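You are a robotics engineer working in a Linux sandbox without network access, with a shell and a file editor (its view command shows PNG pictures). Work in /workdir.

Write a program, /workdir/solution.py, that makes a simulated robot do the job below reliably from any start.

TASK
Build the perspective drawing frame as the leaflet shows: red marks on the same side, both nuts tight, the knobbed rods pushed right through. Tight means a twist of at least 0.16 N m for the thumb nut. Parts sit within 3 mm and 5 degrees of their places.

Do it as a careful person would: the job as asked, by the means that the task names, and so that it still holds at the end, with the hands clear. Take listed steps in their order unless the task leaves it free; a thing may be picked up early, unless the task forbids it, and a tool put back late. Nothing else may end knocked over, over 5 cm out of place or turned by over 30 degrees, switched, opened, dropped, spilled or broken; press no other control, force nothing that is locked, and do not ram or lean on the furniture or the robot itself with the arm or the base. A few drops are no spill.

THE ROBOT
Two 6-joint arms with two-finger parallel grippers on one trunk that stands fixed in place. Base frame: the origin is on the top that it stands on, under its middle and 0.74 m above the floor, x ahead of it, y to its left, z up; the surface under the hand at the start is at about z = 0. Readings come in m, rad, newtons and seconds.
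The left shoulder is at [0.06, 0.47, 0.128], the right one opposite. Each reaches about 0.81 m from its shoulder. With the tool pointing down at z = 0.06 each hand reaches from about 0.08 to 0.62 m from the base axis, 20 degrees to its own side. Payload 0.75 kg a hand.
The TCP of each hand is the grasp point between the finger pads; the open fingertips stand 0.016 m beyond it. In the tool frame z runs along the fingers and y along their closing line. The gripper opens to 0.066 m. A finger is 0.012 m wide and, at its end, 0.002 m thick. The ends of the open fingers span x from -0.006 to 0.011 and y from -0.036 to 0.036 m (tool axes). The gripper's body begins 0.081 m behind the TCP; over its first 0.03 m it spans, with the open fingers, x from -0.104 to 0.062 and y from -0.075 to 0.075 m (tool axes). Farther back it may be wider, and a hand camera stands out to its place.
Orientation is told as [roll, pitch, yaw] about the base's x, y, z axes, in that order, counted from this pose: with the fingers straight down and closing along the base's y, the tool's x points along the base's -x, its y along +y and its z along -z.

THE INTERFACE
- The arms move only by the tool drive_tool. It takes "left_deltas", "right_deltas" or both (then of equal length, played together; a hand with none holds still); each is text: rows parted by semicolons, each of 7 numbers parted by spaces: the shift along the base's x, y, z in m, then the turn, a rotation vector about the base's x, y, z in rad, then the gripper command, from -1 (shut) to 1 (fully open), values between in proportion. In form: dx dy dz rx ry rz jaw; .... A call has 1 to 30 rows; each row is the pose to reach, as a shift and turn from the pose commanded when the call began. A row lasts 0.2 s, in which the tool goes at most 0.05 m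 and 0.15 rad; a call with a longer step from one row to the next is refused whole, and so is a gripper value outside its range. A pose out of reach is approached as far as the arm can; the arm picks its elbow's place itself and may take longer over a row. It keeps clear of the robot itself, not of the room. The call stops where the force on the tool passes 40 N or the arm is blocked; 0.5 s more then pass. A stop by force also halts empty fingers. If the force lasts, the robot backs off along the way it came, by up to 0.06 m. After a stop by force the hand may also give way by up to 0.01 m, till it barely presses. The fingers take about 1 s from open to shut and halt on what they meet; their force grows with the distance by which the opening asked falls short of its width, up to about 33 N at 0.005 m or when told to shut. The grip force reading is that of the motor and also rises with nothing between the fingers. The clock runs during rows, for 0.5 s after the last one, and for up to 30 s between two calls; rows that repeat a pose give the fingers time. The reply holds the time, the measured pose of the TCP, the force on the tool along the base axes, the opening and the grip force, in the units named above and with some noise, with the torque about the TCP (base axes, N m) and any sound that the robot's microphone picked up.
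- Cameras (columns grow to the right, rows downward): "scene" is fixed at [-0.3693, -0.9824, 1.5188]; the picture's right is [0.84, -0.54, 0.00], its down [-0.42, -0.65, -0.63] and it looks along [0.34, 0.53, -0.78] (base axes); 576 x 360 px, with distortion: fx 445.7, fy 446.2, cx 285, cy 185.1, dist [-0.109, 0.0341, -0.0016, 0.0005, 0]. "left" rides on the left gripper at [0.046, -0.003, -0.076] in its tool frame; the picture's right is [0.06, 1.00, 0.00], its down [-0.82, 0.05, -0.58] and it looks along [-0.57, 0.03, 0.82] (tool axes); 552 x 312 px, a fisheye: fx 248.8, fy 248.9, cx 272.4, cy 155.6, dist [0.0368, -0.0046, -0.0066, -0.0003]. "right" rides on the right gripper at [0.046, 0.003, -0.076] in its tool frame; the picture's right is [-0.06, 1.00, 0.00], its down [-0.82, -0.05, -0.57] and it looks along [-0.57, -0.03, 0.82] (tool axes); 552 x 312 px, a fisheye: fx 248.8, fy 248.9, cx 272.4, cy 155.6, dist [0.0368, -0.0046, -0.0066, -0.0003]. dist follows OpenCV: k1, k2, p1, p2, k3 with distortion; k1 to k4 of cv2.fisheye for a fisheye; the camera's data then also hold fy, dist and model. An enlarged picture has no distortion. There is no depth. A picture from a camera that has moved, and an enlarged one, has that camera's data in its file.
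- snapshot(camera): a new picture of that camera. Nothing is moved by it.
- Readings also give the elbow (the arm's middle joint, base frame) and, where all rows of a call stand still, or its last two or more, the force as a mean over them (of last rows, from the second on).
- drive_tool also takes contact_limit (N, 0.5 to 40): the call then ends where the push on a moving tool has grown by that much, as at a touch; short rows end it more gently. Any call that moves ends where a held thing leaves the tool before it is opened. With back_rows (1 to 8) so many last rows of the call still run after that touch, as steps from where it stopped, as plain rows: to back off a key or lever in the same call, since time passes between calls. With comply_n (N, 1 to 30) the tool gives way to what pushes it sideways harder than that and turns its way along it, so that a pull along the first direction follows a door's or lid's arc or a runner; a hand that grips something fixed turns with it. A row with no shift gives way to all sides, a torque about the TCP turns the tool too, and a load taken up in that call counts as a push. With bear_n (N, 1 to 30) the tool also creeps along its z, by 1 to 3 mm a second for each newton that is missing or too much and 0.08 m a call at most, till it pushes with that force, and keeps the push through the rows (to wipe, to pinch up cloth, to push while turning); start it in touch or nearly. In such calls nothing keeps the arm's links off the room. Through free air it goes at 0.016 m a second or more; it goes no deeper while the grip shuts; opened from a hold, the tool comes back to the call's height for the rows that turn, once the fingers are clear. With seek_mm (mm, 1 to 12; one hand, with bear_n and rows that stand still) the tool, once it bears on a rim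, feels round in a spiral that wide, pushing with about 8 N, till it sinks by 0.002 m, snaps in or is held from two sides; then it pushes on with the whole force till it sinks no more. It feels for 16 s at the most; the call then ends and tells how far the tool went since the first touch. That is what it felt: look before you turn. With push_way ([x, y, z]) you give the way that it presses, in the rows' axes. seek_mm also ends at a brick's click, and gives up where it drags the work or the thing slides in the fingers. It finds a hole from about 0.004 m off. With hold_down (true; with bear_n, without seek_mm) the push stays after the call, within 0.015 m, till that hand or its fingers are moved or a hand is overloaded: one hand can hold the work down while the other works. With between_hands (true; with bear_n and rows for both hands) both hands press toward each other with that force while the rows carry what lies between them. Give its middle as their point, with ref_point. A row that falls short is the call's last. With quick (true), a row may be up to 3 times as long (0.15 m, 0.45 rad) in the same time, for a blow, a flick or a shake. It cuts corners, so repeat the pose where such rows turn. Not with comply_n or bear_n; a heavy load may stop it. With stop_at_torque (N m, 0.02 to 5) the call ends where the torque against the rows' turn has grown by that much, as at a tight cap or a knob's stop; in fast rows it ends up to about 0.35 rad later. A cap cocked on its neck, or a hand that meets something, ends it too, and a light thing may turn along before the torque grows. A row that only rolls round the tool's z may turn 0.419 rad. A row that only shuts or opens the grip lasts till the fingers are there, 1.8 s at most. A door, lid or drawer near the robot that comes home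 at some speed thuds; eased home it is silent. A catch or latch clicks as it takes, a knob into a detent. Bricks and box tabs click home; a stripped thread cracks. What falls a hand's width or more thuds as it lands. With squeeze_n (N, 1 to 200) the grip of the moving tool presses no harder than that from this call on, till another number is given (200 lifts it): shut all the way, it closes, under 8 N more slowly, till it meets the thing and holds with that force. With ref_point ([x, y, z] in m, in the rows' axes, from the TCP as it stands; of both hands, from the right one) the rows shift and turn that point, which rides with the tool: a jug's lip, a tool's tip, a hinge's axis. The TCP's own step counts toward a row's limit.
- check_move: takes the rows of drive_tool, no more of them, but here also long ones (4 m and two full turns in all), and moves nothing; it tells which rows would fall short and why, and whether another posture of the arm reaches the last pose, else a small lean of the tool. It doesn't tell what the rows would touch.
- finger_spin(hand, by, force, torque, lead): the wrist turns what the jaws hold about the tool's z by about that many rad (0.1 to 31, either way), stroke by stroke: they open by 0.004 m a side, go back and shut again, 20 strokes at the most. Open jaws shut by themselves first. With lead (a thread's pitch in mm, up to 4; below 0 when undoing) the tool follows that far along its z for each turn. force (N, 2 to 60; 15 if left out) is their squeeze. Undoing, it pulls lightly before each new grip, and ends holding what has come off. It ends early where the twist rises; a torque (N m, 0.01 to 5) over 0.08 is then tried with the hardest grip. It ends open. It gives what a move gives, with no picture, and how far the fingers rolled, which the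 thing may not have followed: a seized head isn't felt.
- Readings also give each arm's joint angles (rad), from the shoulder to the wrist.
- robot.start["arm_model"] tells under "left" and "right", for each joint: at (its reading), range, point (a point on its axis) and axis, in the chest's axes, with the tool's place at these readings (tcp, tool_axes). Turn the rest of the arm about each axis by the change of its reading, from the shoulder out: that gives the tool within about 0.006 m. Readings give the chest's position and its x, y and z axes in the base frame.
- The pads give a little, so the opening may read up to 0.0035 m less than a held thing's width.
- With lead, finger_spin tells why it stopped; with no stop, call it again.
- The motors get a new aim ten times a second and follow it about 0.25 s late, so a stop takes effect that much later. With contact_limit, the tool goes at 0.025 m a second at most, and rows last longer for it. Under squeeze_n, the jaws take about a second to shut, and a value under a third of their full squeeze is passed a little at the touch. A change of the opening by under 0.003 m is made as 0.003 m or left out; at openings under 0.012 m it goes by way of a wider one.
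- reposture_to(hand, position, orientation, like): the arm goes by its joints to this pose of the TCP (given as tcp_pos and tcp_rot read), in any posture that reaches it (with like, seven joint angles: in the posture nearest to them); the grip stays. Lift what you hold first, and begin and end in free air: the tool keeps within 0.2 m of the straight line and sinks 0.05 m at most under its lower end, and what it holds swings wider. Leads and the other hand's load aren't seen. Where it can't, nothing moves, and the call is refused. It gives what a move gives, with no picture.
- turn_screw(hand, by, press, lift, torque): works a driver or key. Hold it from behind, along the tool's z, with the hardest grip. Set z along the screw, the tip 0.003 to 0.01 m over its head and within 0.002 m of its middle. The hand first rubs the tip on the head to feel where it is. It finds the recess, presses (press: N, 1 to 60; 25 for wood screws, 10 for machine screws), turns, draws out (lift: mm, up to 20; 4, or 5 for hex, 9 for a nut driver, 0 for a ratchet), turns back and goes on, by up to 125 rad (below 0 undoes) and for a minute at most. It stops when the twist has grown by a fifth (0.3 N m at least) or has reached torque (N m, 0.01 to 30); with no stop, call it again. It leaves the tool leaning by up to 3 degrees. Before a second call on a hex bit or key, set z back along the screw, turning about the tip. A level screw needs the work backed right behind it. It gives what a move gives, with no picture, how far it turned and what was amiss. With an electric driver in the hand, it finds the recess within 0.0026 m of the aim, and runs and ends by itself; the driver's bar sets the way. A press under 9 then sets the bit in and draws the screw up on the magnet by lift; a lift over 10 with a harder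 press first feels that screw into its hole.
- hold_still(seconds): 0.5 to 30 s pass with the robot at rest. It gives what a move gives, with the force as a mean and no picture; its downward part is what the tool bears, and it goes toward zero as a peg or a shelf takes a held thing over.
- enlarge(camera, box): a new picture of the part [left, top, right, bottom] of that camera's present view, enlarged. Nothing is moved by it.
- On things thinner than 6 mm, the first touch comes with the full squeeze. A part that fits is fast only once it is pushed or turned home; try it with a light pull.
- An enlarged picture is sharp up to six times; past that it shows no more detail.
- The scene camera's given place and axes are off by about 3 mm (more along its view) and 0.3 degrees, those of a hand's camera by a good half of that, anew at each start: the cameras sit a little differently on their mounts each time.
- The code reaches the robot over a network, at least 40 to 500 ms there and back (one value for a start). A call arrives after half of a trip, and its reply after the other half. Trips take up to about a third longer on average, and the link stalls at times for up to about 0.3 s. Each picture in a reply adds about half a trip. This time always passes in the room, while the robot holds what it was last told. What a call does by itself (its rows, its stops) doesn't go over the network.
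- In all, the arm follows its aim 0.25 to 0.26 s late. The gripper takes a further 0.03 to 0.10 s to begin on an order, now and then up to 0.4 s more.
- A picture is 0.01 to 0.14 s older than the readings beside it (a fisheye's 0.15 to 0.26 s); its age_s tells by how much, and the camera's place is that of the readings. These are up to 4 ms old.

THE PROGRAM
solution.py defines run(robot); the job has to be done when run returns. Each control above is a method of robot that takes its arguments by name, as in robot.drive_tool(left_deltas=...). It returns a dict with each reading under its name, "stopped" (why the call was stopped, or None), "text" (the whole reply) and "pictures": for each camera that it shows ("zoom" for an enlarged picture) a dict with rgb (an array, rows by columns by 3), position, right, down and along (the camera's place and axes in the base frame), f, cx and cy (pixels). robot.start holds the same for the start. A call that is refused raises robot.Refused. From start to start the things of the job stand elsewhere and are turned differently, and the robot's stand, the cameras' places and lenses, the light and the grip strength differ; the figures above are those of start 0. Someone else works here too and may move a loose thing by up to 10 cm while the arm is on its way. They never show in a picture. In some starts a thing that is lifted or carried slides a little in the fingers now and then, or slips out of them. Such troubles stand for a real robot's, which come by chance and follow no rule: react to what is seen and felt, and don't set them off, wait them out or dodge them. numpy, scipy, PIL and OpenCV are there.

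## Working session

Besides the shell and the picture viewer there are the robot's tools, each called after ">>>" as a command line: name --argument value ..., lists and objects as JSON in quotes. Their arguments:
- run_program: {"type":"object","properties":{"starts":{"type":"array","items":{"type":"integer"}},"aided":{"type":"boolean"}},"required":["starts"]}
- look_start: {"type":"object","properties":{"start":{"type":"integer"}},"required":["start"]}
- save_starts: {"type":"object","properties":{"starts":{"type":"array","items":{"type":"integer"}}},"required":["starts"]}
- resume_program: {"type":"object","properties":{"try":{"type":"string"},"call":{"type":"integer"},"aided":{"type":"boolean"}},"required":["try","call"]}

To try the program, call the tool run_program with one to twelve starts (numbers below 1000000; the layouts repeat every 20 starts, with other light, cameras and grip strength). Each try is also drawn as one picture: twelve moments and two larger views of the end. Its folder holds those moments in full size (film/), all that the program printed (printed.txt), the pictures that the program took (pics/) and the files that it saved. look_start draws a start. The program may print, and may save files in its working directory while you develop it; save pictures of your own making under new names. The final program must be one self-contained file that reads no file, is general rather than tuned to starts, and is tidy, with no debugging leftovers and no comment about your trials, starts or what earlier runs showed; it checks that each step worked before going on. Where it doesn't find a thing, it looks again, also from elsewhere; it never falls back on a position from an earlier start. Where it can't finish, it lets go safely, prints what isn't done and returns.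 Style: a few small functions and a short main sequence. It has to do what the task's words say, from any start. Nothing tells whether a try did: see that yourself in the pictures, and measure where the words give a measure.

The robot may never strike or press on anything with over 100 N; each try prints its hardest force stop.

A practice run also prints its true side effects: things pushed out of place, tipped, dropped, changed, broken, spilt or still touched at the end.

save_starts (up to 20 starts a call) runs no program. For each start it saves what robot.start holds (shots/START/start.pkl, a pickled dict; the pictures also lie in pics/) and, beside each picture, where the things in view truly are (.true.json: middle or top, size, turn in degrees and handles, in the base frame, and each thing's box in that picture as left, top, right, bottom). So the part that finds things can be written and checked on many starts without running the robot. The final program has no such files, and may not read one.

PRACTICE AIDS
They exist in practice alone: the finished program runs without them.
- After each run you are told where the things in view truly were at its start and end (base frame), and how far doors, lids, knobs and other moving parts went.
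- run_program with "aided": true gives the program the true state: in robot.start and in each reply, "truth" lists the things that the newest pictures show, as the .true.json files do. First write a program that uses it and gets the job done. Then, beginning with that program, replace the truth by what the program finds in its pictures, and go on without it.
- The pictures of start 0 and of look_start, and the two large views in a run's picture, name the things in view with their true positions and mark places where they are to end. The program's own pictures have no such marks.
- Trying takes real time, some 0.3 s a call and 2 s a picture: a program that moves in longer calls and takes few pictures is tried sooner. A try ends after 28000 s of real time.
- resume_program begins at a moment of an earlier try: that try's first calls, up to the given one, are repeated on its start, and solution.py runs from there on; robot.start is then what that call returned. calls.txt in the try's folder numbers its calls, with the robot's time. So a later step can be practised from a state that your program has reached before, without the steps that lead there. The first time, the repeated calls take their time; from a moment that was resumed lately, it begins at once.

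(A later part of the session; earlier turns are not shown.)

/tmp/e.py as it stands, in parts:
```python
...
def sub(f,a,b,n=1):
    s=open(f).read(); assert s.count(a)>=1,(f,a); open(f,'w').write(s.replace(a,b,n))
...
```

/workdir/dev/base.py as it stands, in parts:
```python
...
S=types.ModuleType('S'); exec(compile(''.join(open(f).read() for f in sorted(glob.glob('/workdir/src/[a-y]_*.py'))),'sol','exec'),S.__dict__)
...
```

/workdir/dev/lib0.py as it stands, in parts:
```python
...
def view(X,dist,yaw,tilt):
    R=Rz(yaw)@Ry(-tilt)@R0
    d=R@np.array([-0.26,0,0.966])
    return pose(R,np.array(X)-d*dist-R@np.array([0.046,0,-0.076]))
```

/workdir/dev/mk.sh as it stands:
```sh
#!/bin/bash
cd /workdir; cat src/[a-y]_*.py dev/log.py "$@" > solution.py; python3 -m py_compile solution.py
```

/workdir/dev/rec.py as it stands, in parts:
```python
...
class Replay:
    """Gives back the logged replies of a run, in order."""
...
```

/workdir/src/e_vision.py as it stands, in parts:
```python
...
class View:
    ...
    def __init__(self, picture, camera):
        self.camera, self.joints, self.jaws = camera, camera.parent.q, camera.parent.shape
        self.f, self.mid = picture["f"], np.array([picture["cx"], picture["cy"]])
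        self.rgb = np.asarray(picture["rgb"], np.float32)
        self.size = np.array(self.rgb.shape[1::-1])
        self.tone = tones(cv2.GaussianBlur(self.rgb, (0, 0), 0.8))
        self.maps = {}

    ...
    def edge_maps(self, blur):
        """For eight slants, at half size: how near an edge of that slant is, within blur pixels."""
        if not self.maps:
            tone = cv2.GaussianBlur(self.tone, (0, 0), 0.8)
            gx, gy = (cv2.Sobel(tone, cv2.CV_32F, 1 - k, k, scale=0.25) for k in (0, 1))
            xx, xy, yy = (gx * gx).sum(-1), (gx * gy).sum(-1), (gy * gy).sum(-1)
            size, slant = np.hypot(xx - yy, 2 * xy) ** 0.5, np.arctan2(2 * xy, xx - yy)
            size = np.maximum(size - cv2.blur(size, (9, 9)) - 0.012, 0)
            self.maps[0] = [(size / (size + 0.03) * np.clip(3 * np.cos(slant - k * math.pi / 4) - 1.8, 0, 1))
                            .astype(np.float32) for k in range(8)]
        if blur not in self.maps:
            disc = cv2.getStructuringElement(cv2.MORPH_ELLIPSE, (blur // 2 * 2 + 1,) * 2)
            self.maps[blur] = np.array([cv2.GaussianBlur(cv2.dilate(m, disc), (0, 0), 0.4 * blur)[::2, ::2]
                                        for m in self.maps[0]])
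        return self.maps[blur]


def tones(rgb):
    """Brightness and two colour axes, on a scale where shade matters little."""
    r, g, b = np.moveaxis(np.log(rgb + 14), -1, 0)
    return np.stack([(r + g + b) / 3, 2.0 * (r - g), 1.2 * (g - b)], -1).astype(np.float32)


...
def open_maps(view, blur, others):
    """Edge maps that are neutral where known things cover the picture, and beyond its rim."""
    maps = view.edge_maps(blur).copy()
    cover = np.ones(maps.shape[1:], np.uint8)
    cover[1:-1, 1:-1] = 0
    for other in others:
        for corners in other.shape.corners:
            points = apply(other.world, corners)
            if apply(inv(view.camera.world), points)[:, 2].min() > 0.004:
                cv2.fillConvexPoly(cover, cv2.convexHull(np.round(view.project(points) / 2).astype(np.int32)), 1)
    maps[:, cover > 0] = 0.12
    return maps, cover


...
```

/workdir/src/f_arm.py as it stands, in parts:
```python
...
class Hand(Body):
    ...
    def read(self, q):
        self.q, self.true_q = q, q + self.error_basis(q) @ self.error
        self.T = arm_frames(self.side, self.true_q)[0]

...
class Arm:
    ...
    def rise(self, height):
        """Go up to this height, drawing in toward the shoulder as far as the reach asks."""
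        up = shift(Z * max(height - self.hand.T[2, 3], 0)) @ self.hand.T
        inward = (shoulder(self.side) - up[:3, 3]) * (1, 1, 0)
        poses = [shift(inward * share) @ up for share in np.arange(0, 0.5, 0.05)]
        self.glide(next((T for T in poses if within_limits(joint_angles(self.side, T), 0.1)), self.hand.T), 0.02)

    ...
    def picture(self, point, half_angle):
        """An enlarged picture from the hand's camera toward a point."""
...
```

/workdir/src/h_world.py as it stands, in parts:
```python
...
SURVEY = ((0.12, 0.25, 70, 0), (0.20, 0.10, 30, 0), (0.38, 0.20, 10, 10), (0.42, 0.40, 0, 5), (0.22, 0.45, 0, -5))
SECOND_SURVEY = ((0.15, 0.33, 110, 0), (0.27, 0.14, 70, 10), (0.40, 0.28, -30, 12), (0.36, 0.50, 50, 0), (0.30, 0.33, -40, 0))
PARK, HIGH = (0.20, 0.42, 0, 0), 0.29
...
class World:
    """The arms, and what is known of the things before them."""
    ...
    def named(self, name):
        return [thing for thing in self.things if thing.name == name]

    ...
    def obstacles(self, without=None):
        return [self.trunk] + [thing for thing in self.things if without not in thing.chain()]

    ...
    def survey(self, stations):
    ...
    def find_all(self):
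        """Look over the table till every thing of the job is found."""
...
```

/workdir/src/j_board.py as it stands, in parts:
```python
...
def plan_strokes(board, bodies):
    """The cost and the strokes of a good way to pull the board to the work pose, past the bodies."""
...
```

```bash
cd /workdir; for d in runs/025*; do echo "== $d: $(ls $d | tr '\n' ' ' | cut -c1-150)"; tail -n 2 $d/printed.txt 2>/dev/null | cut -c1-200; tail -n 1 $d/trace.txt 2>/dev/null| cut -c1-200; done; dmesg 2>/dev/null | tail -5; cat /sys/fs/cgroup/memory.events 2>/dev/null; cat /sys/fs/cgroup/memory.max 2>/dev/null; df -h /workdir /tmp; du -sh runs
```

```text
== runs/025_start200: calls.txt film film.png log.pkl o0005.jpg o0007.jpg o0008.jpg o0010.jpg o0012.jpg o0014.jpg o0017.jpg o0019.jpg o0020.jpg o0022.jpg o0024.jpg o0026.jp
Not done: the knobbed rod is not where it was
[683 1817s] cpu 235.966751219
== runs/025_start201: o0005.jpg o0007.jpg o0008.jpg o0010.jpg o0012.jpg o0014.jpg o0017.jpg o0019.jpg o0020.jpg o0022.jpg o0024.jpg pics printed.txt solution.py trace.txt 
[26 50s] search -> board (331.4 24.9 22.2) yaw -92.3 z (-0.0 0.0 1.0)
== runs/025_start202: calls.txt film film.png log.pkl o0005.jpg o0007.jpg o0008.jpg o0010.jpg o0012.jpg o0014.jpg o0017.jpg o0019.jpg o0020.jpg o0022.jpg o0024.jpg o0026.jp
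Not done: not found: post
[51 175s] cpu 99.36055331200001
== runs/025_start203: o0005.jpg o0007.jpg o0008.jpg o0010.jpg o0012.jpg o0014.jpg o0017.jpg o0019.jpg o0020.jpg o0022.jpg o0024.jpg pics printed.txt solution.py trace.txt 
[26 53s] search -> board (383.9 15.5 22.2) yaw 177.4 z (0.0 -0.0 1.0)
== runs/025_start204: o0006.jpg o0008.jpg o0009.jpg o0011.jpg o0013.jpg o0015.jpg o0018.jpg o0020.jpg o0021.jpg o0023.jpg o0025.jpg pics printed.txt solution.py trace.txt 
[27 51s] search -> stand (307.8 366.4 15.2) yaw -55.4 z (-0.0 0.0 1.0)
== runs/025_start205: o0005.jpg o0007.jpg o0008.jpg o0010.jpg o0012.jpg o0014.jpg o0017.jpg o0019.jpg o0020.jpg o0022.jpg o0024.jpg pics printed.txt solution.py trace.txt 
[26 52s]    fit@26 right hand 0.97x263 moved (-0.0 -0.0 0.0)(0.0 -0.0 0.0) 
== runs/025_start206: o0005.jpg o0007.jpg o0008.jpg o0010.jpg o0012.jpg o0014.jpg o0017.jpg o0019.jpg o0020.jpg o0022.jpg o0024.jpg pics printed.txt solution.py trace.txt 
[26 52s] search -> rest (386.7 -310.8 8.3) yaw 98.2 z (-0.0 0.0 1.0)
== runs/025_start207: o0006.jpg o0008.jpg o0009.jpg o0011.jpg o0013.jpg o0015.jpg o0018.jpg o0020.jpg o0021.jpg o0023.jpg o0025.jpg pics printed.txt solution.py trace.txt 
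[27 50s] search -> stand (418.9 325.6 15.2) yaw -103.3 z (0.0 0.0 1.0)
== runs/025_start208: calls.txt film film.png log.pkl o0005.jpg o0007.jpg o0008.jpg o0010.jpg o0012.jpg o0014.jpg o0017.jpg o0019.jpg o0020.jpg o0022.jpg o0024.jpg o0026.jp
Not done: the board is not where it was
[227 680s] cpu 251.927486895
== runs/025_start209: o0006.jpg o0008.jpg o0009.jpg o0011.jpg o0013.jpg o0015.jpg o0018.jpg o0020.jpg o0021.jpg o0023.jpg o0025.jpg pics printed.txt solution.py trace.txt 
[27 50s]    fit@27 right hand 0.93x266 moved (-0.0 -0.0 0.0)(0.0 -0.0 0.0) 
== runs/025_start210: o0005.jpg o0007.jpg o0008.jpg o0010.jpg o0012.jpg o0014.jpg o0017.jpg o0019.jpg o0020.jpg o0022.jpg o0024.jpg pics printed.txt solution.py trace.txt 
[26 48s]    fit@26 right hand 1.00x267 moved (-0.0 -0.0 -0.0)(0.0 -0.0 0.0) 
== runs/025_start211: calls.txt film film.png log.pkl o0006.jpg o0008.jpg o0009.jpg o0011.jpg o0013.jpg o0015.jpg o0018.jpg o0020.jpg o0021.jpg o0023.jpg o0025.jpg o0027.jp
[663 1568s] cpu 151.912632365
Filesystem      Size  Used Avail Use% Mounted on
/dev/vda        252G  2.3G   79G   3% /
/dev/vda        252G  2.3G   79G   3% /
887M	runs
```

```bash
cd /workdir; cat dev/base.py dev/rec.py dev/s1.py dev/n1.py dev/tru2.py dev/e.py
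```

```text
import sys,types,glob,time; sys.path.insert(0,'/workdir/dev')
from util import *; from draw import *
S=types.ModuleType('S'); exec(compile(''.join(open(f).read() for f in sorted(glob.glob('/workdir/src/[a-y]_*.py'))),'sol','exec'),S.__dict__)
globals().update({k:v for k,v in S.__dict__.items() if not k.startswith('__')})
np.set_printoptions(precision=2,suppress=True,linewidth=200)
U=np.r_[[MM]*3,[DEG]*3]
def dims(D,keys,items,free,reaches=(8,6,4,3,2,2),prior=0.1):
    """items: (view, body, make_shape(D), others, setup); free: {body: cov}"""
    bodies=list(free); first=[b.T for b in bodies]; n=len(keys); N=n+6*len(bodies)
    for reach in reaches:
        H=np.zeros((N,N)); g=np.zeros(N); shares=[]
        for v,body,mk,others,setup in items:
            if setup: setup()
            sh=body.shape=mk(D); t=edge_points(v,body,others)
            if not len(t): continue
            pts,px,nrm,d=image_edges(v,body,t)
            off,w=nearest_edges(edge_strength(v,px,nrm,d,reach),0.7*reach); shares.append(((w>0)&(np.abs(off)<1.3)).mean()); w=w*t[:,9]/(1+(off/(0.6*reach))**2)**2
            eye=apply(inv(body.world),v.eye); L0=sh.edges(eye); a,b=L0[:,:3],L0[:,3:6]; u=b-a
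            s=np.clip(((t[:,None,:3]-a)*u).sum(-1)/(u*u).sum(-1),0,1); dist=np.linalg.norm(a+s[...,None]*u-t[:,None,:3],axis=-1)+1e-3*(1-np.abs(t[:,3:6]@unit(u).T)); k=dist.argmin(1); s=s[np.arange(len(k)),k][:,None]
            J=np.zeros((len(k),N))
            for i,key in enumerate(keys):
                L1=mk({**D,key:D[key]+1e-2}).edges(eye)
                if len(L1)!=len(L0): continue
                J[:,i]=((v.project(apply(body.world,L1[k,:3]*(1-s)+L1[k,3:6]*s))-v.project(apply(body.world,L0[k,:3]*(1-s)+L0[k,3:6]*s)))*nrm).sum(1)/1e-2
            for i,f in enumerate(bodies):
                if f in body.chain()+v.camera.chain(): J[:,n+6*i:n+6*i+6]=(pixel_rates(v,body,pts,[f])*nrm[:,:,None]).sum(1)
            H+=J.T@(J*w[:,None]); g+=J.T@(w*off)
        for i,(f,T) in enumerate(zip(bodies,first)):
            sl=slice(n+6*i,n+6*i+6); P=np.linalg.inv(free[f]); H[sl,sl]+=P; g[sl]-=P@gap(np.eye(4),inv(T)@f.T)
        H[:n,:n]+=np.eye(n)*prior; dl=np.linalg.solve(H,g)
        for key,x in zip(keys,dl): D[key]=D[key]+x
        for i,f in enumerate(bodies): f.T=f.T@twist(dl[n+6*i:n+6*i+6])
    print({k:(round(float(D[k]),2),round(float(s),2)) for k,s in zip(keys,np.sqrt(np.diag(np.linalg.inv(H))))},'share',np.percentile(shares,[0,10,50]))
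from base import *
import json
class Replay:
    """Gives back the logged replies of a run, in order."""
    class Refused(Exception): pass
    class End(BaseException): pass
    def __init__(s,run):
        s.dir=glob.glob(f'/workdir/runs/{run}*')[0]; s.log=pickle.load(open(s.dir+'/log.pkl','rb')); s.k=0
        zooms=iter(sorted(glob.glob(s.dir+'/pics/*_zoom.png'),key=lambda f:int(os.path.basename(f).split('_')[0])))
        for n,kw,d in s.log:
            if n=='enlarge': d['pictures']['zoom']['file']=next(zooms,None)
        s.start=s.log[0][2]
        for c,p in s.start['pictures'].items(): p['rgb']=np.zeros((312,552,3),np.uint8)
    def get(s,k):
        d=s.log[k][2]
        if s.log[k][0]=='enlarge':
            p=dict(d['pictures']['zoom']); p['rgb']=cv2.imread(p['file'])[...,::-1].copy(); d={**d,'pictures':{'zoom':p}}
        return d
    def __getattr__(s,name):
        def call(**kw):
            s.k+=1
            if s.k>=len(s.log) or s.log[s.k][0]!=name: raise s.End(f'{s.k} {name}')
            return s.get(s.k)
        return call
def truth(start): return json.load(open(f'/workdir/shots/{start%20}/pics/000_scene.true.json'))['things']
def survey_views(run):
    R=Replay(run); B=Belief(); arms={k:Arm(R,k,B) for k in SIDE}; views=[]
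    for k,(n,kw,d) in enumerate(R.log[1:],1):
        if n=='enlarge':
            a=arms[kw['camera']]; p=R.get(k)['pictures']['zoom']; a.hand.read(joint_angles(a.side,camera_pose(p)@inv(a.mount))); v=View(p,a.camera); v.arm=a; views.append(v)
        elif 'left_opening' in d:
            for a in arms.values(): a.update(d)
    return B,arms,views
from rec import *
run,name=sys.argv[1],sys.argv[2]; st=int(run.split('start')[1])
R=Replay(run); W=S.World(R)
os_=S.World.search
def search(self,thing,views,rests):
    if thing.name==name:
        t=[t for t in truth(st) if name in t['name']][0]; c=np.array(t['centre'])
        for k,v in enumerate(views):
            v.recall(); px=v.project(c)
            if v.inside(px,0):
                out=[]
                for rest in rests:
                    for sc,T in S.sightings(v,thing.shape,rest,self.things+[v.camera.parent],(0,math.pi*(1 if rest[2,2]>.9 else 2))):
                        m=S.Body('m',thing.shape,T); f=S.Fit(v,m,[m],in_axes(pose(T[:3,:3]),ON_TOP)+spread(1,0.5),self.things+[v.camera.parent]).search()
                        out.append(f'{sc:.2f}/{norm(T[:2,3]-c[:2])*1e3:.0f}mm/{f.share:.2f}x{f.seen:.0f}')
                print(k,px,'mm/px %.2f'%(norm(v.eye-c)/v.f*1e3),out[:4])
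    return os_(self,thing,views,rests)
S.World.search=search
try: W.find_all()
except BaseException as e: print(repr(e))
from rec import *
def views(run,calls):
    R=Replay(run); out=[]
    for k in calls:
        n,kw,d=R.log[k]; p=R.get(k)['pictures']['zoom']; h=Hand(kw['camera']); h.shape=None; h.T=camera_pose(p); cam=Body('c',T=np.eye(4),parent=h); v=View(p,cam); v.truth=d['truth']; out.append(v)
    return out
if __name__=='__main__':
    def mk(D):
        s=Shape().tube((0,0,D['z0']),(0,0,16.5),D['rk']).tube((0,0,0),(0,0,6),7); s.solid(circle((0,0,17),Z,11,12).tolist()+[[0,0,10]])
        return s.ring((0,0,17),Z,D['r']).ring((0,0,17),Z,D['h'],hole=True).ring((0,0,D['z0']),-Z,D['rk'],walls=True)
    D=dict(z0=8,rk=11.7,r=11.15,h=3.27); items=[]; free={}
    for v in views('020',[4,7])+views('017_start11',[189,191])+views('014_start10',[k for k in range(293,303) if Replay('014_start10').log[k][0]=='enlarge'][:2]):
        c=min((np.array(t['centre']) for t in v.truth if 'nut' in t['name']),key=lambda c:norm(v.project(c)-v.size/2))
        b=Body('n',mk(D),shift(c*(1,1,0))); f=Fit(v,b,[b],spread((12,12,6),(2,2,0)),[]).search(); print(f.share,b.T[:3,3]*1e3,(v.eye-b.T[:3,3])*1e3)
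        items.append((v,b,mk,[],None)); free[b]=spread((5,5,1),(1,1,0))
    dims(D,['z0','r','h'],items,free,prior=0.01)
"""tru2.py run names from to: truth in the board's frame after every call"""
import sys,pickle,glob,numpy as np
L=pickle.load(open(glob.glob(f'/workdir/runs/{sys.argv[1]}*')[0]+'/log.pkl','rb')); B=None; last=None
for k,(n,kw,d) in enumerate(L):
    tr=d.get('truth') or []
    for t in tr:
        if 'board' in t['name']: B=t
    if int(sys.argv[3])<=k<=int(sys.argv[4]):
        c,s=np.cos(np.radians(B['yaw'])),np.sin(np.radians(B['yaw'])); out=[]
        for t in tr:
            if any(w in t['name'] for w in sys.argv[2].split(',')):
                p=(np.array(t['centre'])-[*B['centre'][:2],0])*1e3; q=(c*p[0]+s*p[1],-s*p[0]+c*p[1],p[2])
                if abs(q[0])<300 and abs(q[1])<150: out.append(f"{t['name'].split()[0][:3]}({q[0]:.0f} {q[1]:.0f} {q[2]:.0f} t{t['tilt']} y{t['yaw']-B['yaw']:.0f})")
        line=f"{B['centre'][:2]} {B['yaw']} "+' '.join(out)
        if out and line!=last: print(k,n[0],line)
        last=line
import re
def sub(f,a,b,n=1):
    s=open(f).read(); assert s.count(a)>=1,(f,a); open(f,'w').write(s.replace(a,b,n))
def between(f,a,b,new):
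    s=open(f).read(); i=s.index(a); j=s.index(b,i) if b else len(s); open(f,'w').write(s[:i]+new+s[j:])
```

```bash
cd /workdir; python3 - <<'E'
exec(open('/workdir/dev/e.py').read())
f='src/e_vision.py'
sub(f,"""        self.rgb = np.asarray(picture["rgb"], np.float32)
        self.size = np.array(self.rgb.shape[1::-1])
        self.tone = tones(cv2.GaussianBlur(self.rgb, (0, 0), 0.8))
""","""        self.rgb = np.asarray(picture["rgb"])
        self.size = np.array(self.rgb.shape[1::-1])
        self.tone = tones(cv2.GaussianBlur(self.rgb.astype(np.float32), (0, 0), 0.8))
""")
sub(f,"""            self.maps[0] = [(size / (size + 0.03) * np.clip(3 * np.cos(slant - k * math.pi / 4) - 1.8, 0, 1))
                            .astype(np.float32) for k in range(8)]
""","""            self.maps[0] = [(255 * size / (size + 0.03) * np.clip(3 * np.cos(slant - k * math.pi / 4) - 1.8, 0, 1))
                            .astype(np.uint8) for k in range(8)]
""")
sub(f,"        return self.maps[blur]\n","        return self.maps[blur] / np.float32(255)\n")
sub(f,"    maps = view.edge_maps(blur).copy()","    maps = view.edge_maps(blur)")
E
cat > dev/sv.py <<'E'
def main(L):
    w=World(L)
    for arm in w.arms: arm.rise(HIGH)
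    w.survey(SURVEY); w.survey(SECOND_SURVEY)
E
dev/mk.sh dev/trace.py dev/sv.py
cat > /tmp/mem.py <<'E'
import sys; sys.path.insert(0,'/workdir/dev')
from rec import *
import resource
print('rss',resource.getrusage(0).ru_maxrss/1e3)
R=Replay('025_start208'); W=S.World(R); t=time.process_time()
try: W.find_all()
except BaseException as e: print(repr(e))
print('rss',resource.getrusage(0).ru_maxrss/1e3,time.process_time()-t)
b=W.named('board')[0]; S.plan_strokes(b,W.obstacles(b))
print('rss',resource.getrusage(0).ru_maxrss/1e3,time.process_time()-t)
E
OMP_NUM_THREADS=1 python3 /tmp/mem.py
```

```text
rss 82.708
rss 300.788 31.828813739000005
rss 303.588 43.074001347
```

>>> run_program --starts '[220,221,222,223,224,225,226,227,228,229]' --aided true

```text
start 220: the program ran to its end; ended at 109 s after 50 calls; force stops 0; side effects: none; picture: runs/026_start220/film.png
truly, at the start (base frame, m): weighted base board middle [0.271, -0.028, 0.019], turned 1.0 degrees; drilled upright middle [0.37, 0.285, 0.09], turned -91.0 degrees; drilled upright middle [0.369, 0.22, 0.09], turned -91.0 degrees; plain grid rod middle [0.298, 0.289, 0.085], turned -91.0 degrees; plain grid rod middle [0.297, 0.244, 0.085], turned -91.0 degrees; plain grid rod middle [0.296, 0.199, 0.085], turned -91.0 degrees; sight post middle [0.213, 0.323, 0.031], turned -69.0 degrees; peep sight middle [0.297, 0.151, 0.043], turned -91.0 degrees; knobbed grid rod middle [0.34, -0.387, 0.02], turned 170.0 degrees; knobbed grid rod middle [0.389, -0.395, 0.02], turned 170.0 degrees; head rail middle [0.145, -0.246, 0.008], turned 132.0 degrees; thumb nut middle [0.443, -0.135, 0.009], turned 166.0 degrees; thumb nut middle [0.472, -0.278, 0.009], turned -139.0 degrees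; drilled stand middle [0.334, 0.215, 0.015], turned -91.0 degrees; notched rest middle [0.365, -0.388, 0.012], turned -99.0 degrees; leaflet middle [0.622, -0.15, 0.133], turned -95.0 degrees
truly, at the end (base frame, m): weighted base board middle [0.271, -0.028, 0.019], turned 1.0 degrees; drilled upright middle [0.37, 0.285, 0.09], turned -91.0 degrees; drilled upright middle [0.369, 0.22, 0.09], turned -91.0 degrees; plain grid rod middle [0.298, 0.289, 0.085], turned -91.0 degrees; plain grid rod middle [0.297, 0.244, 0.085], turned -91.0 degrees; plain grid rod middle [0.296, 0.199, 0.085], turned -91.0 degrees; sight post middle [0.213, 0.323, 0.031], turned -69.0 degrees; peep sight middle [0.297, 0.151, 0.043], turned -91.0 degrees; knobbed grid rod middle [0.34, -0.387, 0.02], turned 170.0 degrees; knobbed grid rod middle [0.389, -0.395, 0.02], turned 170.0 degrees; head rail middle [0.145, -0.246, 0.008], turned 132.0 degrees; thumb nut middle [0.443, -0.135, 0.009], turned 166.0 degrees; thumb nut middle [0.472, -0.278, 0.009], turned -139.0 degrees; notched rest middle [0.365, -0.388, 0.012], turned -99.0 degrees; drilled stand middle [0.334, 0.215, 0.015], turned -91.0 degrees; leaflet middle [0.622, -0.15, 0.133], turned -95.0 degrees

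start 221: the program ran to its end; ended at 102 s after 50 calls; force stops 0; side effects: none; picture: runs/026_start221/film.png
truly, at the start (base frame, m): weighted base board middle [0.309, 0.025, 0.019], turned -92.0 degrees; drilled upright middle [0.291, 0.362, 0.09], turned -106.0 degrees; drilled upright middle [0.273, 0.299, 0.09], turned -106.0 degrees; plain grid rod middle [0.222, 0.384, 0.085], turned -106.0 degrees; plain grid rod middle [0.21, 0.341, 0.085], turned -106.0 degrees; plain grid rod middle [0.198, 0.297, 0.085], turned -106.0 degrees; sight post middle [0.371, 0.189, 0.031], turned 121.0 degrees; peep sight middle [0.187, 0.25, 0.043], turned -106.0 degrees; knobbed grid rod middle [0.221, -0.251, 0.02], turned 164.0 degrees; knobbed grid rod middle [0.269, -0.264, 0.02], turned 164.0 degrees; head rail middle [0.132, -0.128, 0.008], turned -95.0 degrees; thumb nut middle [0.346, -0.181, 0.009], turned 34.0 degrees; thumb nut middle [0.368, -0.232, 0.009], turned -156.0 degrees; notched rest middle [0.246, -0.254, 0.012], turned -106.0 degrees; drilled stand middle [0.238, 0.304, 0.015], turned -106.0 degrees; leaflet middle [0.583, 0.017, 0.133], turned -90.0 degrees
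truly, at the end (base frame, m): weighted base board middle [0.309, 0.025, 0.019], turned -92.0 degrees; drilled upright middle [0.291, 0.362, 0.09], turned -106.0 degrees; drilled upright middle [0.273, 0.299, 0.09], turned -106.0 degrees; plain grid rod middle [0.222, 0.384, 0.085], turned -106.0 degrees; plain grid rod middle [0.21, 0.341, 0.085], turned -106.0 degrees; plain grid rod middle [0.198, 0.297, 0.085], turned -106.0 degrees; sight post middle [0.371, 0.189, 0.031], turned 121.0 degrees; peep sight middle [0.187, 0.25, 0.043], turned -106.0 degrees; knobbed grid rod middle [0.221, -0.251, 0.02], turned 164.0 degrees; knobbed grid rod middle [0.269, -0.264, 0.02], turned 164.0 degrees; head rail middle [0.132, -0.128, 0.008], turned -95.0 degrees; thumb nut middle [0.346, -0.181, 0.009], turned 34.0 degrees; thumb nut middle [0.368, -0.232, 0.009], turned -156.0 degrees; notched rest middle [0.246, -0.254, 0.012], turned -106.0 degrees; drilled stand middle [0.238, 0.304, 0.015], turned -106.0 degrees

start 222: the program ran to its end; ended at 117 s after 50 calls; force stops 0; side effects: none; picture: runs/026_start222/film.png
truly, at the start (base frame, m): weighted base board middle [0.334, -0.016, 0.019], turned -81.0 degrees; drilled upright middle [0.275, 0.359, 0.09], turned -57.0 degrees; drilled upright middle [0.31, 0.305, 0.09], turned -57.0 degrees; plain grid rod middle [0.213, 0.322, 0.085], turned -57.0 degrees; plain grid rod middle [0.237, 0.285, 0.085], turned -57.0 degrees; plain grid rod middle [0.262, 0.247, 0.085], turned -57.0 degrees; sight post middle [0.508, 0.033, 0.031], turned 1.0 degrees; peep sight middle [0.29, 0.208, 0.043], turned -57.0 degrees; knobbed grid rod middle [0.334, -0.307, 0.02], turned -171.0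 degrees; knobbed grid rod middle [0.384, -0.299, 0.02], turned -171.0 degrees; head rail middle [0.118, -0.235, 0.008], turned 95.0 degrees; thumb nut middle [0.468, -0.188, 0.009], turned 154.0 degrees; thumb nut middle [0.505, -0.277, 0.009], turned 102.0 degrees; notched rest middle [0.359, -0.3, 0.012], turned -81.0 degrees; drilled stand middle [0.284, 0.282, 0.015], turned -57.0 degrees; leaflet middle [0.643, -0.002, 0.133], turned -91.0 degrees
truly, at the end (base frame, m): weighted base board middle [0.334, -0.016, 0.019], turned -81.0 degrees; drilled upright middle [0.275, 0.359, 0.09], turned -57.0 degrees; drilled upright middle [0.31, 0.305, 0.09], turned -57.0 degrees; plain grid rod middle [0.213, 0.322, 0.085], turned -57.0 degrees; plain grid rod middle [0.237, 0.285, 0.085], turned -57.0 degrees; plain grid rod middle [0.262, 0.247, 0.085], turned -57.0 degrees; sight post middle [0.508, 0.033, 0.031], turned 1.0 degrees; peep sight middle [0.29, 0.208, 0.043], turned -57.0 degrees; knobbed grid rod middle [0.334, -0.307, 0.02], turned -171.0 degrees; knobbed grid rod middle [0.384, -0.299, 0.02], turned -171.0 degrees; head rail middle [0.118, -0.235, 0.008], turned 95.0 degrees; thumb nut middle [0.468, -0.188, 0.009], turned 154.0 degrees; thumb nut middle [0.505, -0.277, 0.009], turned 102.0 degrees; notched rest middle [0.359, -0.3, 0.012], turned -81.0 degrees; drilled stand middle [0.284, 0.282, 0.015], turned -57.0 degrees

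start 223: the program ran to its end; ended at 124 s after 51 calls; force stops 0; side effects: none; picture: runs/026_start223/film.png
truly, at the start (base frame, m): weighted base board middle [0.384, 0.043, 0.019], turned 177.0 degrees; drilled upright middle [0.252, 0.345, 0.09], turned -90.0 degrees; drilled upright middle [0.252, 0.28, 0.09], turned -90.0 degrees; plain grid rod middle [0.18, 0.348, 0.085], turned -90.0 degrees; plain grid rod middle [0.18, 0.303, 0.085], turned -90.0 degrees; plain grid rod middle [0.18, 0.258, 0.085], turned -90.0 degrees; sight post middle [0.47, 0.186, 0.031], turned 12.0 degrees; peep sight middle [0.183, 0.21, 0.043], turned -90.0 degrees; knobbed grid rod middle [0.315, -0.228, 0.02], turned -177.0 degrees; knobbed grid rod middle [0.365, -0.225, 0.02], turned -177.0 degrees; head rail middle [0.178, -0.237, 0.008], turned -140.0 degrees; thumb nut middle [0.427, -0.106, 0.009], turned 26.0 degrees; thumb nut middle [0.542, -0.184, 0.009], turned -160.0 degrees; drilled stand middle [0.217, 0.275, 0.015], turned -90.0 degrees; notched rest middle [0.339, -0.224, 0.012], turned -86.0 degrees; leaflet middle [0.645, 0.146, 0.133], turned -91.0 degrees
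truly, at the end (base frame, m): weighted base board middle [0.384, 0.043, 0.019], turned 177.0 degrees; drilled upright middle [0.252, 0.345, 0.09], turned -90.0 degrees; drilled upright middle [0.252, 0.28, 0.09], turned -90.0 degrees; plain grid rod middle [0.18, 0.348, 0.085], turned -90.0 degrees; plain grid rod middle [0.18, 0.303, 0.085], turned -90.0 degrees; plain grid rod middle [0.18, 0.258, 0.085], turned -90.0 degrees; sight post middle [0.47, 0.186, 0.031], turned 12.0 degrees; peep sight middle [0.183, 0.21, 0.043], turned -90.0 degrees; knobbed grid rod middle [0.315, -0.228, 0.02], turned -177.0 degrees; knobbed grid rod middle [0.365, -0.225, 0.02], turned -177.0 degrees; head rail middle [0.178, -0.237, 0.008], turned -140.0 degrees; thumb nut middle [0.427, -0.106, 0.009], turned 26.0 degrees; thumb nut middle [0.542, -0.184, 0.009], turned -160.0 degrees; notched rest middle [0.339, -0.224, 0.012], turned -86.0 degrees; drilled stand middle [0.217, 0.275, 0.015], turned -90.0 degrees

start 224: the program ran to its end; ended at 104 s after 51 calls; force stops 0; side effects: none; picture: runs/026_start224/film.png
truly, at the start (base frame, m): weighted base board middle [0.226, 0.078, 0.019], turned -28.0 degrees; drilled upright middle [0.293, 0.442, 0.09], turned -55.0 degrees; drilled upright middle [0.33, 0.389, 0.09], turned -55.0 degrees; plain grid rod middle [0.232, 0.403, 0.085], turned -55.0 degrees; plain grid rod middle [0.258, 0.366, 0.085], turned -55.0 degrees; plain grid rod middle [0.283, 0.329, 0.085], turned -55.0 degrees; sight post middle [0.444, 0.126, 0.031], turned -110.0 degrees; peep sight middle [0.312, 0.291, 0.043], turned -55.0 degrees; knobbed grid rod middle [0.31, -0.225, 0.02], turned 175.0 degrees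; knobbed grid rod middle [0.36, -0.229, 0.02], turned 175.0 degrees; head rail middle [0.186, -0.225, 0.008], turned -108.0 degrees; thumb nut middle [0.454, -0.097, 0.009], turned -21.0 degrees; thumb nut middle [0.519, -0.143, 0.009], turned -116.0 degrees; notched rest middle [0.335, -0.224, 0.012], turned -95.0 degrees; drilled stand middle [0.304, 0.365, 0.015], turned -55.0 degrees; leaflet middle [0.586, 0.153, 0.133], turned -89.0 degrees
truly, at the end (base frame, m): weighted base board middle [0.226, 0.078, 0.019], turned -28.0 degrees; drilled upright middle [0.293, 0.442, 0.09], turned -55.0 degrees; drilled upright middle [0.33, 0.389, 0.09], turned -55.0 degrees; plain grid rod middle [0.232, 0.403, 0.085], turned -55.0 degrees; plain grid rod middle [0.258, 0.366, 0.085], turned -55.0 degrees; plain grid rod middle [0.283, 0.329, 0.085], turned -55.0 degrees; sight post middle [0.444, 0.126, 0.031], turned -110.0 degrees; peep sight middle [0.312, 0.291, 0.043], turned -55.0 degrees; knobbed grid rod middle [0.31, -0.225, 0.02], turned 175.0 degrees; knobbed grid rod middle [0.36, -0.229, 0.02], turned 175.0 degrees; head rail middle [0.186, -0.225, 0.008], turned -108.0 degrees; thumb nut middle [0.454, -0.097, 0.009], turned -21.0 degrees; thumb nut middle [0.519, -0.143, 0.009], turned -116.0 degrees; drilled stand middle [0.304, 0.365, 0.015], turned -55.0 degrees; notched rest middle [0.335, -0.224, 0.012], turned -95.0 degrees

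start 225: the program ran to its end; ended at 106 s after 50 calls; force stops 0; side effects: none; picture: runs/026_start225/film.png
truly, at the start (base frame, m): weighted base board middle [0.342, 0.003, 0.019], turned -91.0 degrees; drilled upright middle [0.354, 0.362, 0.09], turned -98.0 degrees; drilled upright middle [0.345, 0.297, 0.09], turned -98.0 degrees; plain grid rod middle [0.283, 0.375, 0.085], turned -98.0 degrees; plain grid rod middle [0.277, 0.33, 0.085], turned -98.0 degrees; plain grid rod middle [0.271, 0.286, 0.085], turned -98.0 degrees; sight post middle [0.212, 0.254, 0.031], turned 94.0 degrees; peep sight middle [0.266, 0.238, 0.043], turned -98.0 degrees; knobbed grid rod middle [0.325, -0.323, 0.02], turned 171.0 degrees; knobbed grid rod middle [0.374, -0.33, 0.02], turned 171.0 degrees; head rail middle [0.169, -0.274, 0.008], turned -75.0 degrees; thumb nut middle [0.372, -0.174, 0.009], turned 70.0 degrees; thumb nut middle [0.456, -0.153, 0.009], turned 141.0 degrees; drilled stand middle [0.31, 0.297, 0.015], turned -98.0 degrees; notched rest middle [0.35, -0.323, 0.012], turned -98.0 degrees; leaflet middle [0.656, 0.005, 0.133], turned -90.0 degrees
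truly, at the end (base frame, m): weighted base board middle [0.342, 0.003, 0.019], turned -91.0 degrees; drilled upright middle [0.354, 0.362, 0.09], turned -98.0 degrees; drilled upright middle [0.345, 0.297, 0.09], turned -98.0 degrees; plain grid rod middle [0.283, 0.375, 0.085], turned -98.0 degrees; plain grid rod middle [0.277, 0.33, 0.085], turned -98.0 degrees; plain grid rod middle [0.271, 0.286, 0.085], turned -98.0 degrees; sight post middle [0.212, 0.254, 0.031], turned 94.0 degrees; peep sight middle [0.266, 0.238, 0.043], turned -98.0 degrees; knobbed grid rod middle [0.325, -0.323, 0.02], turned 171.0 degrees; knobbed grid rod middle [0.374, -0.33, 0.02], turned 171.0 degrees; head rail middle [0.169, -0.274, 0.008], turned -75.0 degrees; thumb nut middle [0.372, -0.174, 0.009], turned 70.0 degrees; thumb nut middle [0.456, -0.153, 0.009], turned 141.0 degrees; notched rest middle [0.35, -0.323, 0.012], turned -98.0 degrees; drilled stand middle [0.31, 0.297, 0.015], turned -98.0 degrees

start 226: the program ran to its end; ended at 104 s after 50 calls; force stops 0; side effects: none; picture: runs/026_start226/film.png
truly, at the start (base frame, m): weighted base board middle [0.361, -0.023, 0.019], turned -89.0 degrees; drilled upright middle [0.412, 0.36, 0.09], turned -82.0 degrees; drilled upright middle [0.422, 0.295, 0.09], turned -82.0 degrees; plain grid rod middle [0.341, 0.352, 0.085], turned -82.0 degrees; plain grid rod middle [0.347, 0.308, 0.085], turned -82.0 degrees; plain grid rod middle [0.353, 0.263, 0.085], turned -82.0 degrees; sight post middle [0.183, -0.083, 0.031], turned 15.0 degrees; peep sight middle [0.362, 0.216, 0.043], turned -82.0 degrees; knobbed grid rod middle [0.362, -0.316, 0.02], turned -173.0 degrees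; knobbed grid rod middle [0.411, -0.309, 0.02], turned -173.0 degrees; head rail middle [0.099, -0.204, 0.008], turned -69.0 degrees; thumb nut middle [0.499, -0.174, 0.009], turned -58.0 degrees; thumb nut middle [0.533, -0.322, 0.009], turned 93.0 degrees; notched rest middle [0.386, -0.31, 0.012], turned -82.0 degrees; drilled stand middle [0.388, 0.285, 0.015], turned -82.0 degrees; leaflet middle [0.64, -0.068, 0.133], turned -88.0 degrees
truly, at the end (base frame, m): weighted base board middle [0.361, -0.023, 0.019], turned -89.0 degrees; drilled upright middle [0.412, 0.36, 0.09], turned -82.0 degrees; drilled upright middle [0.422, 0.295, 0.09], turned -82.0 degrees; plain grid rod middle [0.341, 0.352, 0.085], turned -82.0 degrees; plain grid rod middle [0.347, 0.308, 0.085], turned -82.0 degrees; plain grid rod middle [0.353, 0.263, 0.085], turned -82.0 degrees; sight post middle [0.183, -0.083, 0.031], turned 15.0 degrees; peep sight middle [0.362, 0.216, 0.043], turned -82.0 degrees; knobbed grid rod middle [0.362, -0.316, 0.02], turned -173.0 degrees; knobbed grid rod middle [0.411, -0.309, 0.02], turned -173.0 degrees; head rail middle [0.099, -0.204, 0.008], turned -69.0 degrees; thumb nut middle [0.499, -0.174, 0.009], turned -58.0 degrees; thumb nut middle [0.533, -0.322, 0.009], turned 93.0 degrees; notched rest middle [0.386, -0.31, 0.012], turned -82.0 degrees; drilled stand middle [0.388, 0.285, 0.015], turned -82.0 degrees

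start 227: the program ran to its end; ended at 118 s after 51 calls; force stops 0; side effects: none; picture: runs/026_start227/film.png
truly, at the start (base frame, m): weighted base board middle [0.247, 0.069, 0.019], turned -13.0 degrees; drilled upright middle [0.474, 0.381, 0.09], turned -104.0 degrees; drilled upright middle [0.459, 0.318, 0.09], turned -104.0 degrees; plain grid rod middle [0.405, 0.401, 0.085], turned -104.0 degrees; plain grid rod middle [0.394, 0.357, 0.085], turned -104.0 degrees; plain grid rod middle [0.383, 0.314, 0.085], turned -104.0 degrees; sight post middle [0.258, 0.476, 0.031], turned -58.0 degrees; peep sight middle [0.374, 0.267, 0.043], turned -104.0 degrees; knobbed grid rod middle [0.339, -0.227, 0.02], turned -156.0 degrees; knobbed grid rod middle [0.385, -0.206, 0.02], turned -156.0 degrees; head rail middle [0.146, -0.204, 0.008], turned 105.0 degrees; thumb nut middle [0.46, -0.041, 0.009], turned 31.0 degrees; thumb nut middle [0.476, -0.103, 0.009], turned 148.0 degrees; drilled stand middle [0.423, 0.321, 0.015], turned -104.0 degrees; notched rest middle [0.361, -0.214, 0.012], turned -65.0 degrees; leaflet middle [0.652, 0.062, 0.133], turned -89.0 degrees
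truly, at the end (base frame, m): weighted base board middle [0.247, 0.069, 0.019], turned -13.0 degrees; drilled upright middle [0.474, 0.381, 0.09], turned -104.0 degrees; drilled upright middle [0.459, 0.318, 0.09], turned -104.0 degrees; plain grid rod middle [0.405, 0.401, 0.085], turned -104.0 degrees; plain grid rod middle [0.394, 0.357, 0.085], turned -104.0 degrees; plain grid rod middle [0.383, 0.314, 0.085], turned -104.0 degrees; sight post middle [0.258, 0.476, 0.031], turned -58.0 degrees; peep sight middle [0.374, 0.267, 0.043], turned -104.0 degrees; knobbed grid rod middle [0.339, -0.227, 0.02], turned -156.0 degrees; knobbed grid rod middle [0.385, -0.206, 0.02], turned -156.0 degrees; head rail middle [0.146, -0.204, 0.008], turned 105.0 degrees; thumb nut middle [0.46, -0.041, 0.009], turned 31.0 degrees; thumb nut middle [0.476, -0.103, 0.009], turned 148.0 degrees; notched rest middle [0.361, -0.214, 0.012], turned -65.0 degrees; drilled stand middle [0.423, 0.321, 0.015], turned -104.0 degrees

start 228: the program ran to its end; ended at 110 s after 50 calls; force stops 0; side effects: none; picture: runs/026_start228/film.png
truly, at the start (base frame, m): weighted base board middle [0.371, -0.044, 0.019], turned 10.0 degrees; drilled upright middle [0.404, 0.27, 0.09], turned -91.0 degrees; drilled upright middle [0.403, 0.205, 0.09], turned -91.0 degrees; plain grid rod middle [0.332, 0.274, 0.085], turned -91.0 degrees; plain grid rod middle [0.332, 0.229, 0.085], turned -91.0 degrees; plain grid rod middle [0.331, 0.184, 0.085], turned -91.0 degrees; sight post middle [0.182, 0.154, 0.031], turned -60.0 degrees; peep sight middle [0.332, 0.136, 0.043], turned -91.0 degrees; knobbed grid rod middle [0.315, -0.37, 0.02], turned 176.0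 degrees; knobbed grid rod middle [0.365, -0.373, 0.02], turned 176.0 degrees; head rail middle [0.219, -0.334, 0.008], turned -79.0 degrees; thumb nut middle [0.477, -0.239, 0.009], turned -95.0 degrees; thumb nut middle [0.605, -0.367, 0.009], turned -73.0 degrees; notched rest middle [0.34, -0.368, 0.012], turned -93.0 degrees; drilled stand middle [0.368, 0.2, 0.015], turned -91.0 degrees; leaflet middle [0.651, -0.052, 0.133], turned -91.0 degrees
truly, at the end (base frame, m): weighted base board middle [0.371, -0.044, 0.019], turned 10.0 degrees; drilled upright middle [0.404, 0.27, 0.09], turned -91.0 degrees; drilled upright middle [0.403, 0.205, 0.09], turned -91.0 degrees; plain grid rod middle [0.332, 0.274, 0.085], turned -91.0 degrees; plain grid rod middle [0.332, 0.229, 0.085], turned -91.0 degrees; plain grid rod middle [0.331, 0.184, 0.085], turned -91.0 degrees; sight post middle [0.182, 0.154, 0.031], turned -60.0 degrees; peep sight middle [0.332, 0.136, 0.043], turned -91.0 degrees; knobbed grid rod middle [0.315, -0.37, 0.02], turned 176.0 degrees; knobbed grid rod middle [0.365, -0.373, 0.02], turned 176.0 degrees; head rail middle [0.219, -0.334, 0.008], turned -79.0 degrees; thumb nut middle [0.477, -0.239, 0.009], turned -95.0 degrees; thumb nut middle [0.605, -0.367, 0.009], turned -73.0 degrees; notched rest middle [0.34, -0.368, 0.012], turned -93.0 degrees; drilled stand middle [0.368, 0.2, 0.015], turned -91.0 degrees

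start 229: the program ran to its end; ended at 103 s after 50 calls; force stops 0; side effects: none; picture: runs/026_start229/film.png
truly, at the start (base frame, m): weighted base board middle [0.308, 0.022, 0.019], turned -98.0 degrees; drilled upright middle [0.42, 0.358, 0.09], turned -107.0 degrees; drilled upright middle [0.401, 0.296, 0.09], turned -107.0 degrees; plain grid rod middle [0.352, 0.382, 0.085], turned -107.0 degrees; plain grid rod middle [0.339, 0.339, 0.085], turned -107.0 degrees; plain grid rod middle [0.326, 0.295, 0.085], turned -107.0 degrees; sight post middle [0.145, 0.29, 0.031], turned -136.0 degrees; peep sight middle [0.314, 0.249, 0.043], turned -107.0 degrees; knobbed grid rod middle [0.29, -0.267, 0.02], turned 174.0 degrees; knobbed grid rod middle [0.34, -0.272, 0.02], turned 174.0 degrees; head rail middle [0.102, -0.236, 0.008], turned -101.0 degrees; thumb nut middle [0.42, -0.163, 0.009], turned 69.0 degrees; thumb nut middle [0.51, -0.153, 0.009], turned 147.0 degrees; drilled stand middle [0.366, 0.301, 0.015], turned -107.0 degrees; notched rest middle [0.315, -0.266, 0.012], turned -96.0 degrees; leaflet middle [0.592, 0.096, 0.133], turned -87.0 degrees
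truly, at the end (base frame, m): weighted base board middle [0.308, 0.022, 0.019], turned -98.0 degrees; drilled upright middle [0.42, 0.358, 0.09], turned -107.0 degrees; drilled upright middle [0.401, 0.296, 0.09], turned -107.0 degrees; plain grid rod middle [0.352, 0.382, 0.085], turned -107.0 degrees; plain grid rod middle [0.339, 0.339, 0.085], turned -107.0 degrees; plain grid rod middle [0.326, 0.295, 0.085], turned -107.0 degrees; sight post middle [0.145, 0.29, 0.031], turned -136.0 degrees; peep sight middle [0.314, 0.249, 0.043], turned -107.0 degrees; knobbed grid rod middle [0.29, -0.267, 0.02], turned 174.0 degrees; knobbed grid rod middle [0.34, -0.272, 0.02], turned 174.0 degrees; head rail middle [0.102, -0.236, 0.008], turned -101.0 degrees; thumb nut middle [0.42, -0.163, 0.009], turned 69.0 degrees; thumb nut middle [0.51, -0.153, 0.009], turned 147.0 degrees; notched rest middle [0.315, -0.266, 0.012], turned -96.0 degrees; drilled stand middle [0.366, 0.301, 0.015], turned -107.0 degrees
```

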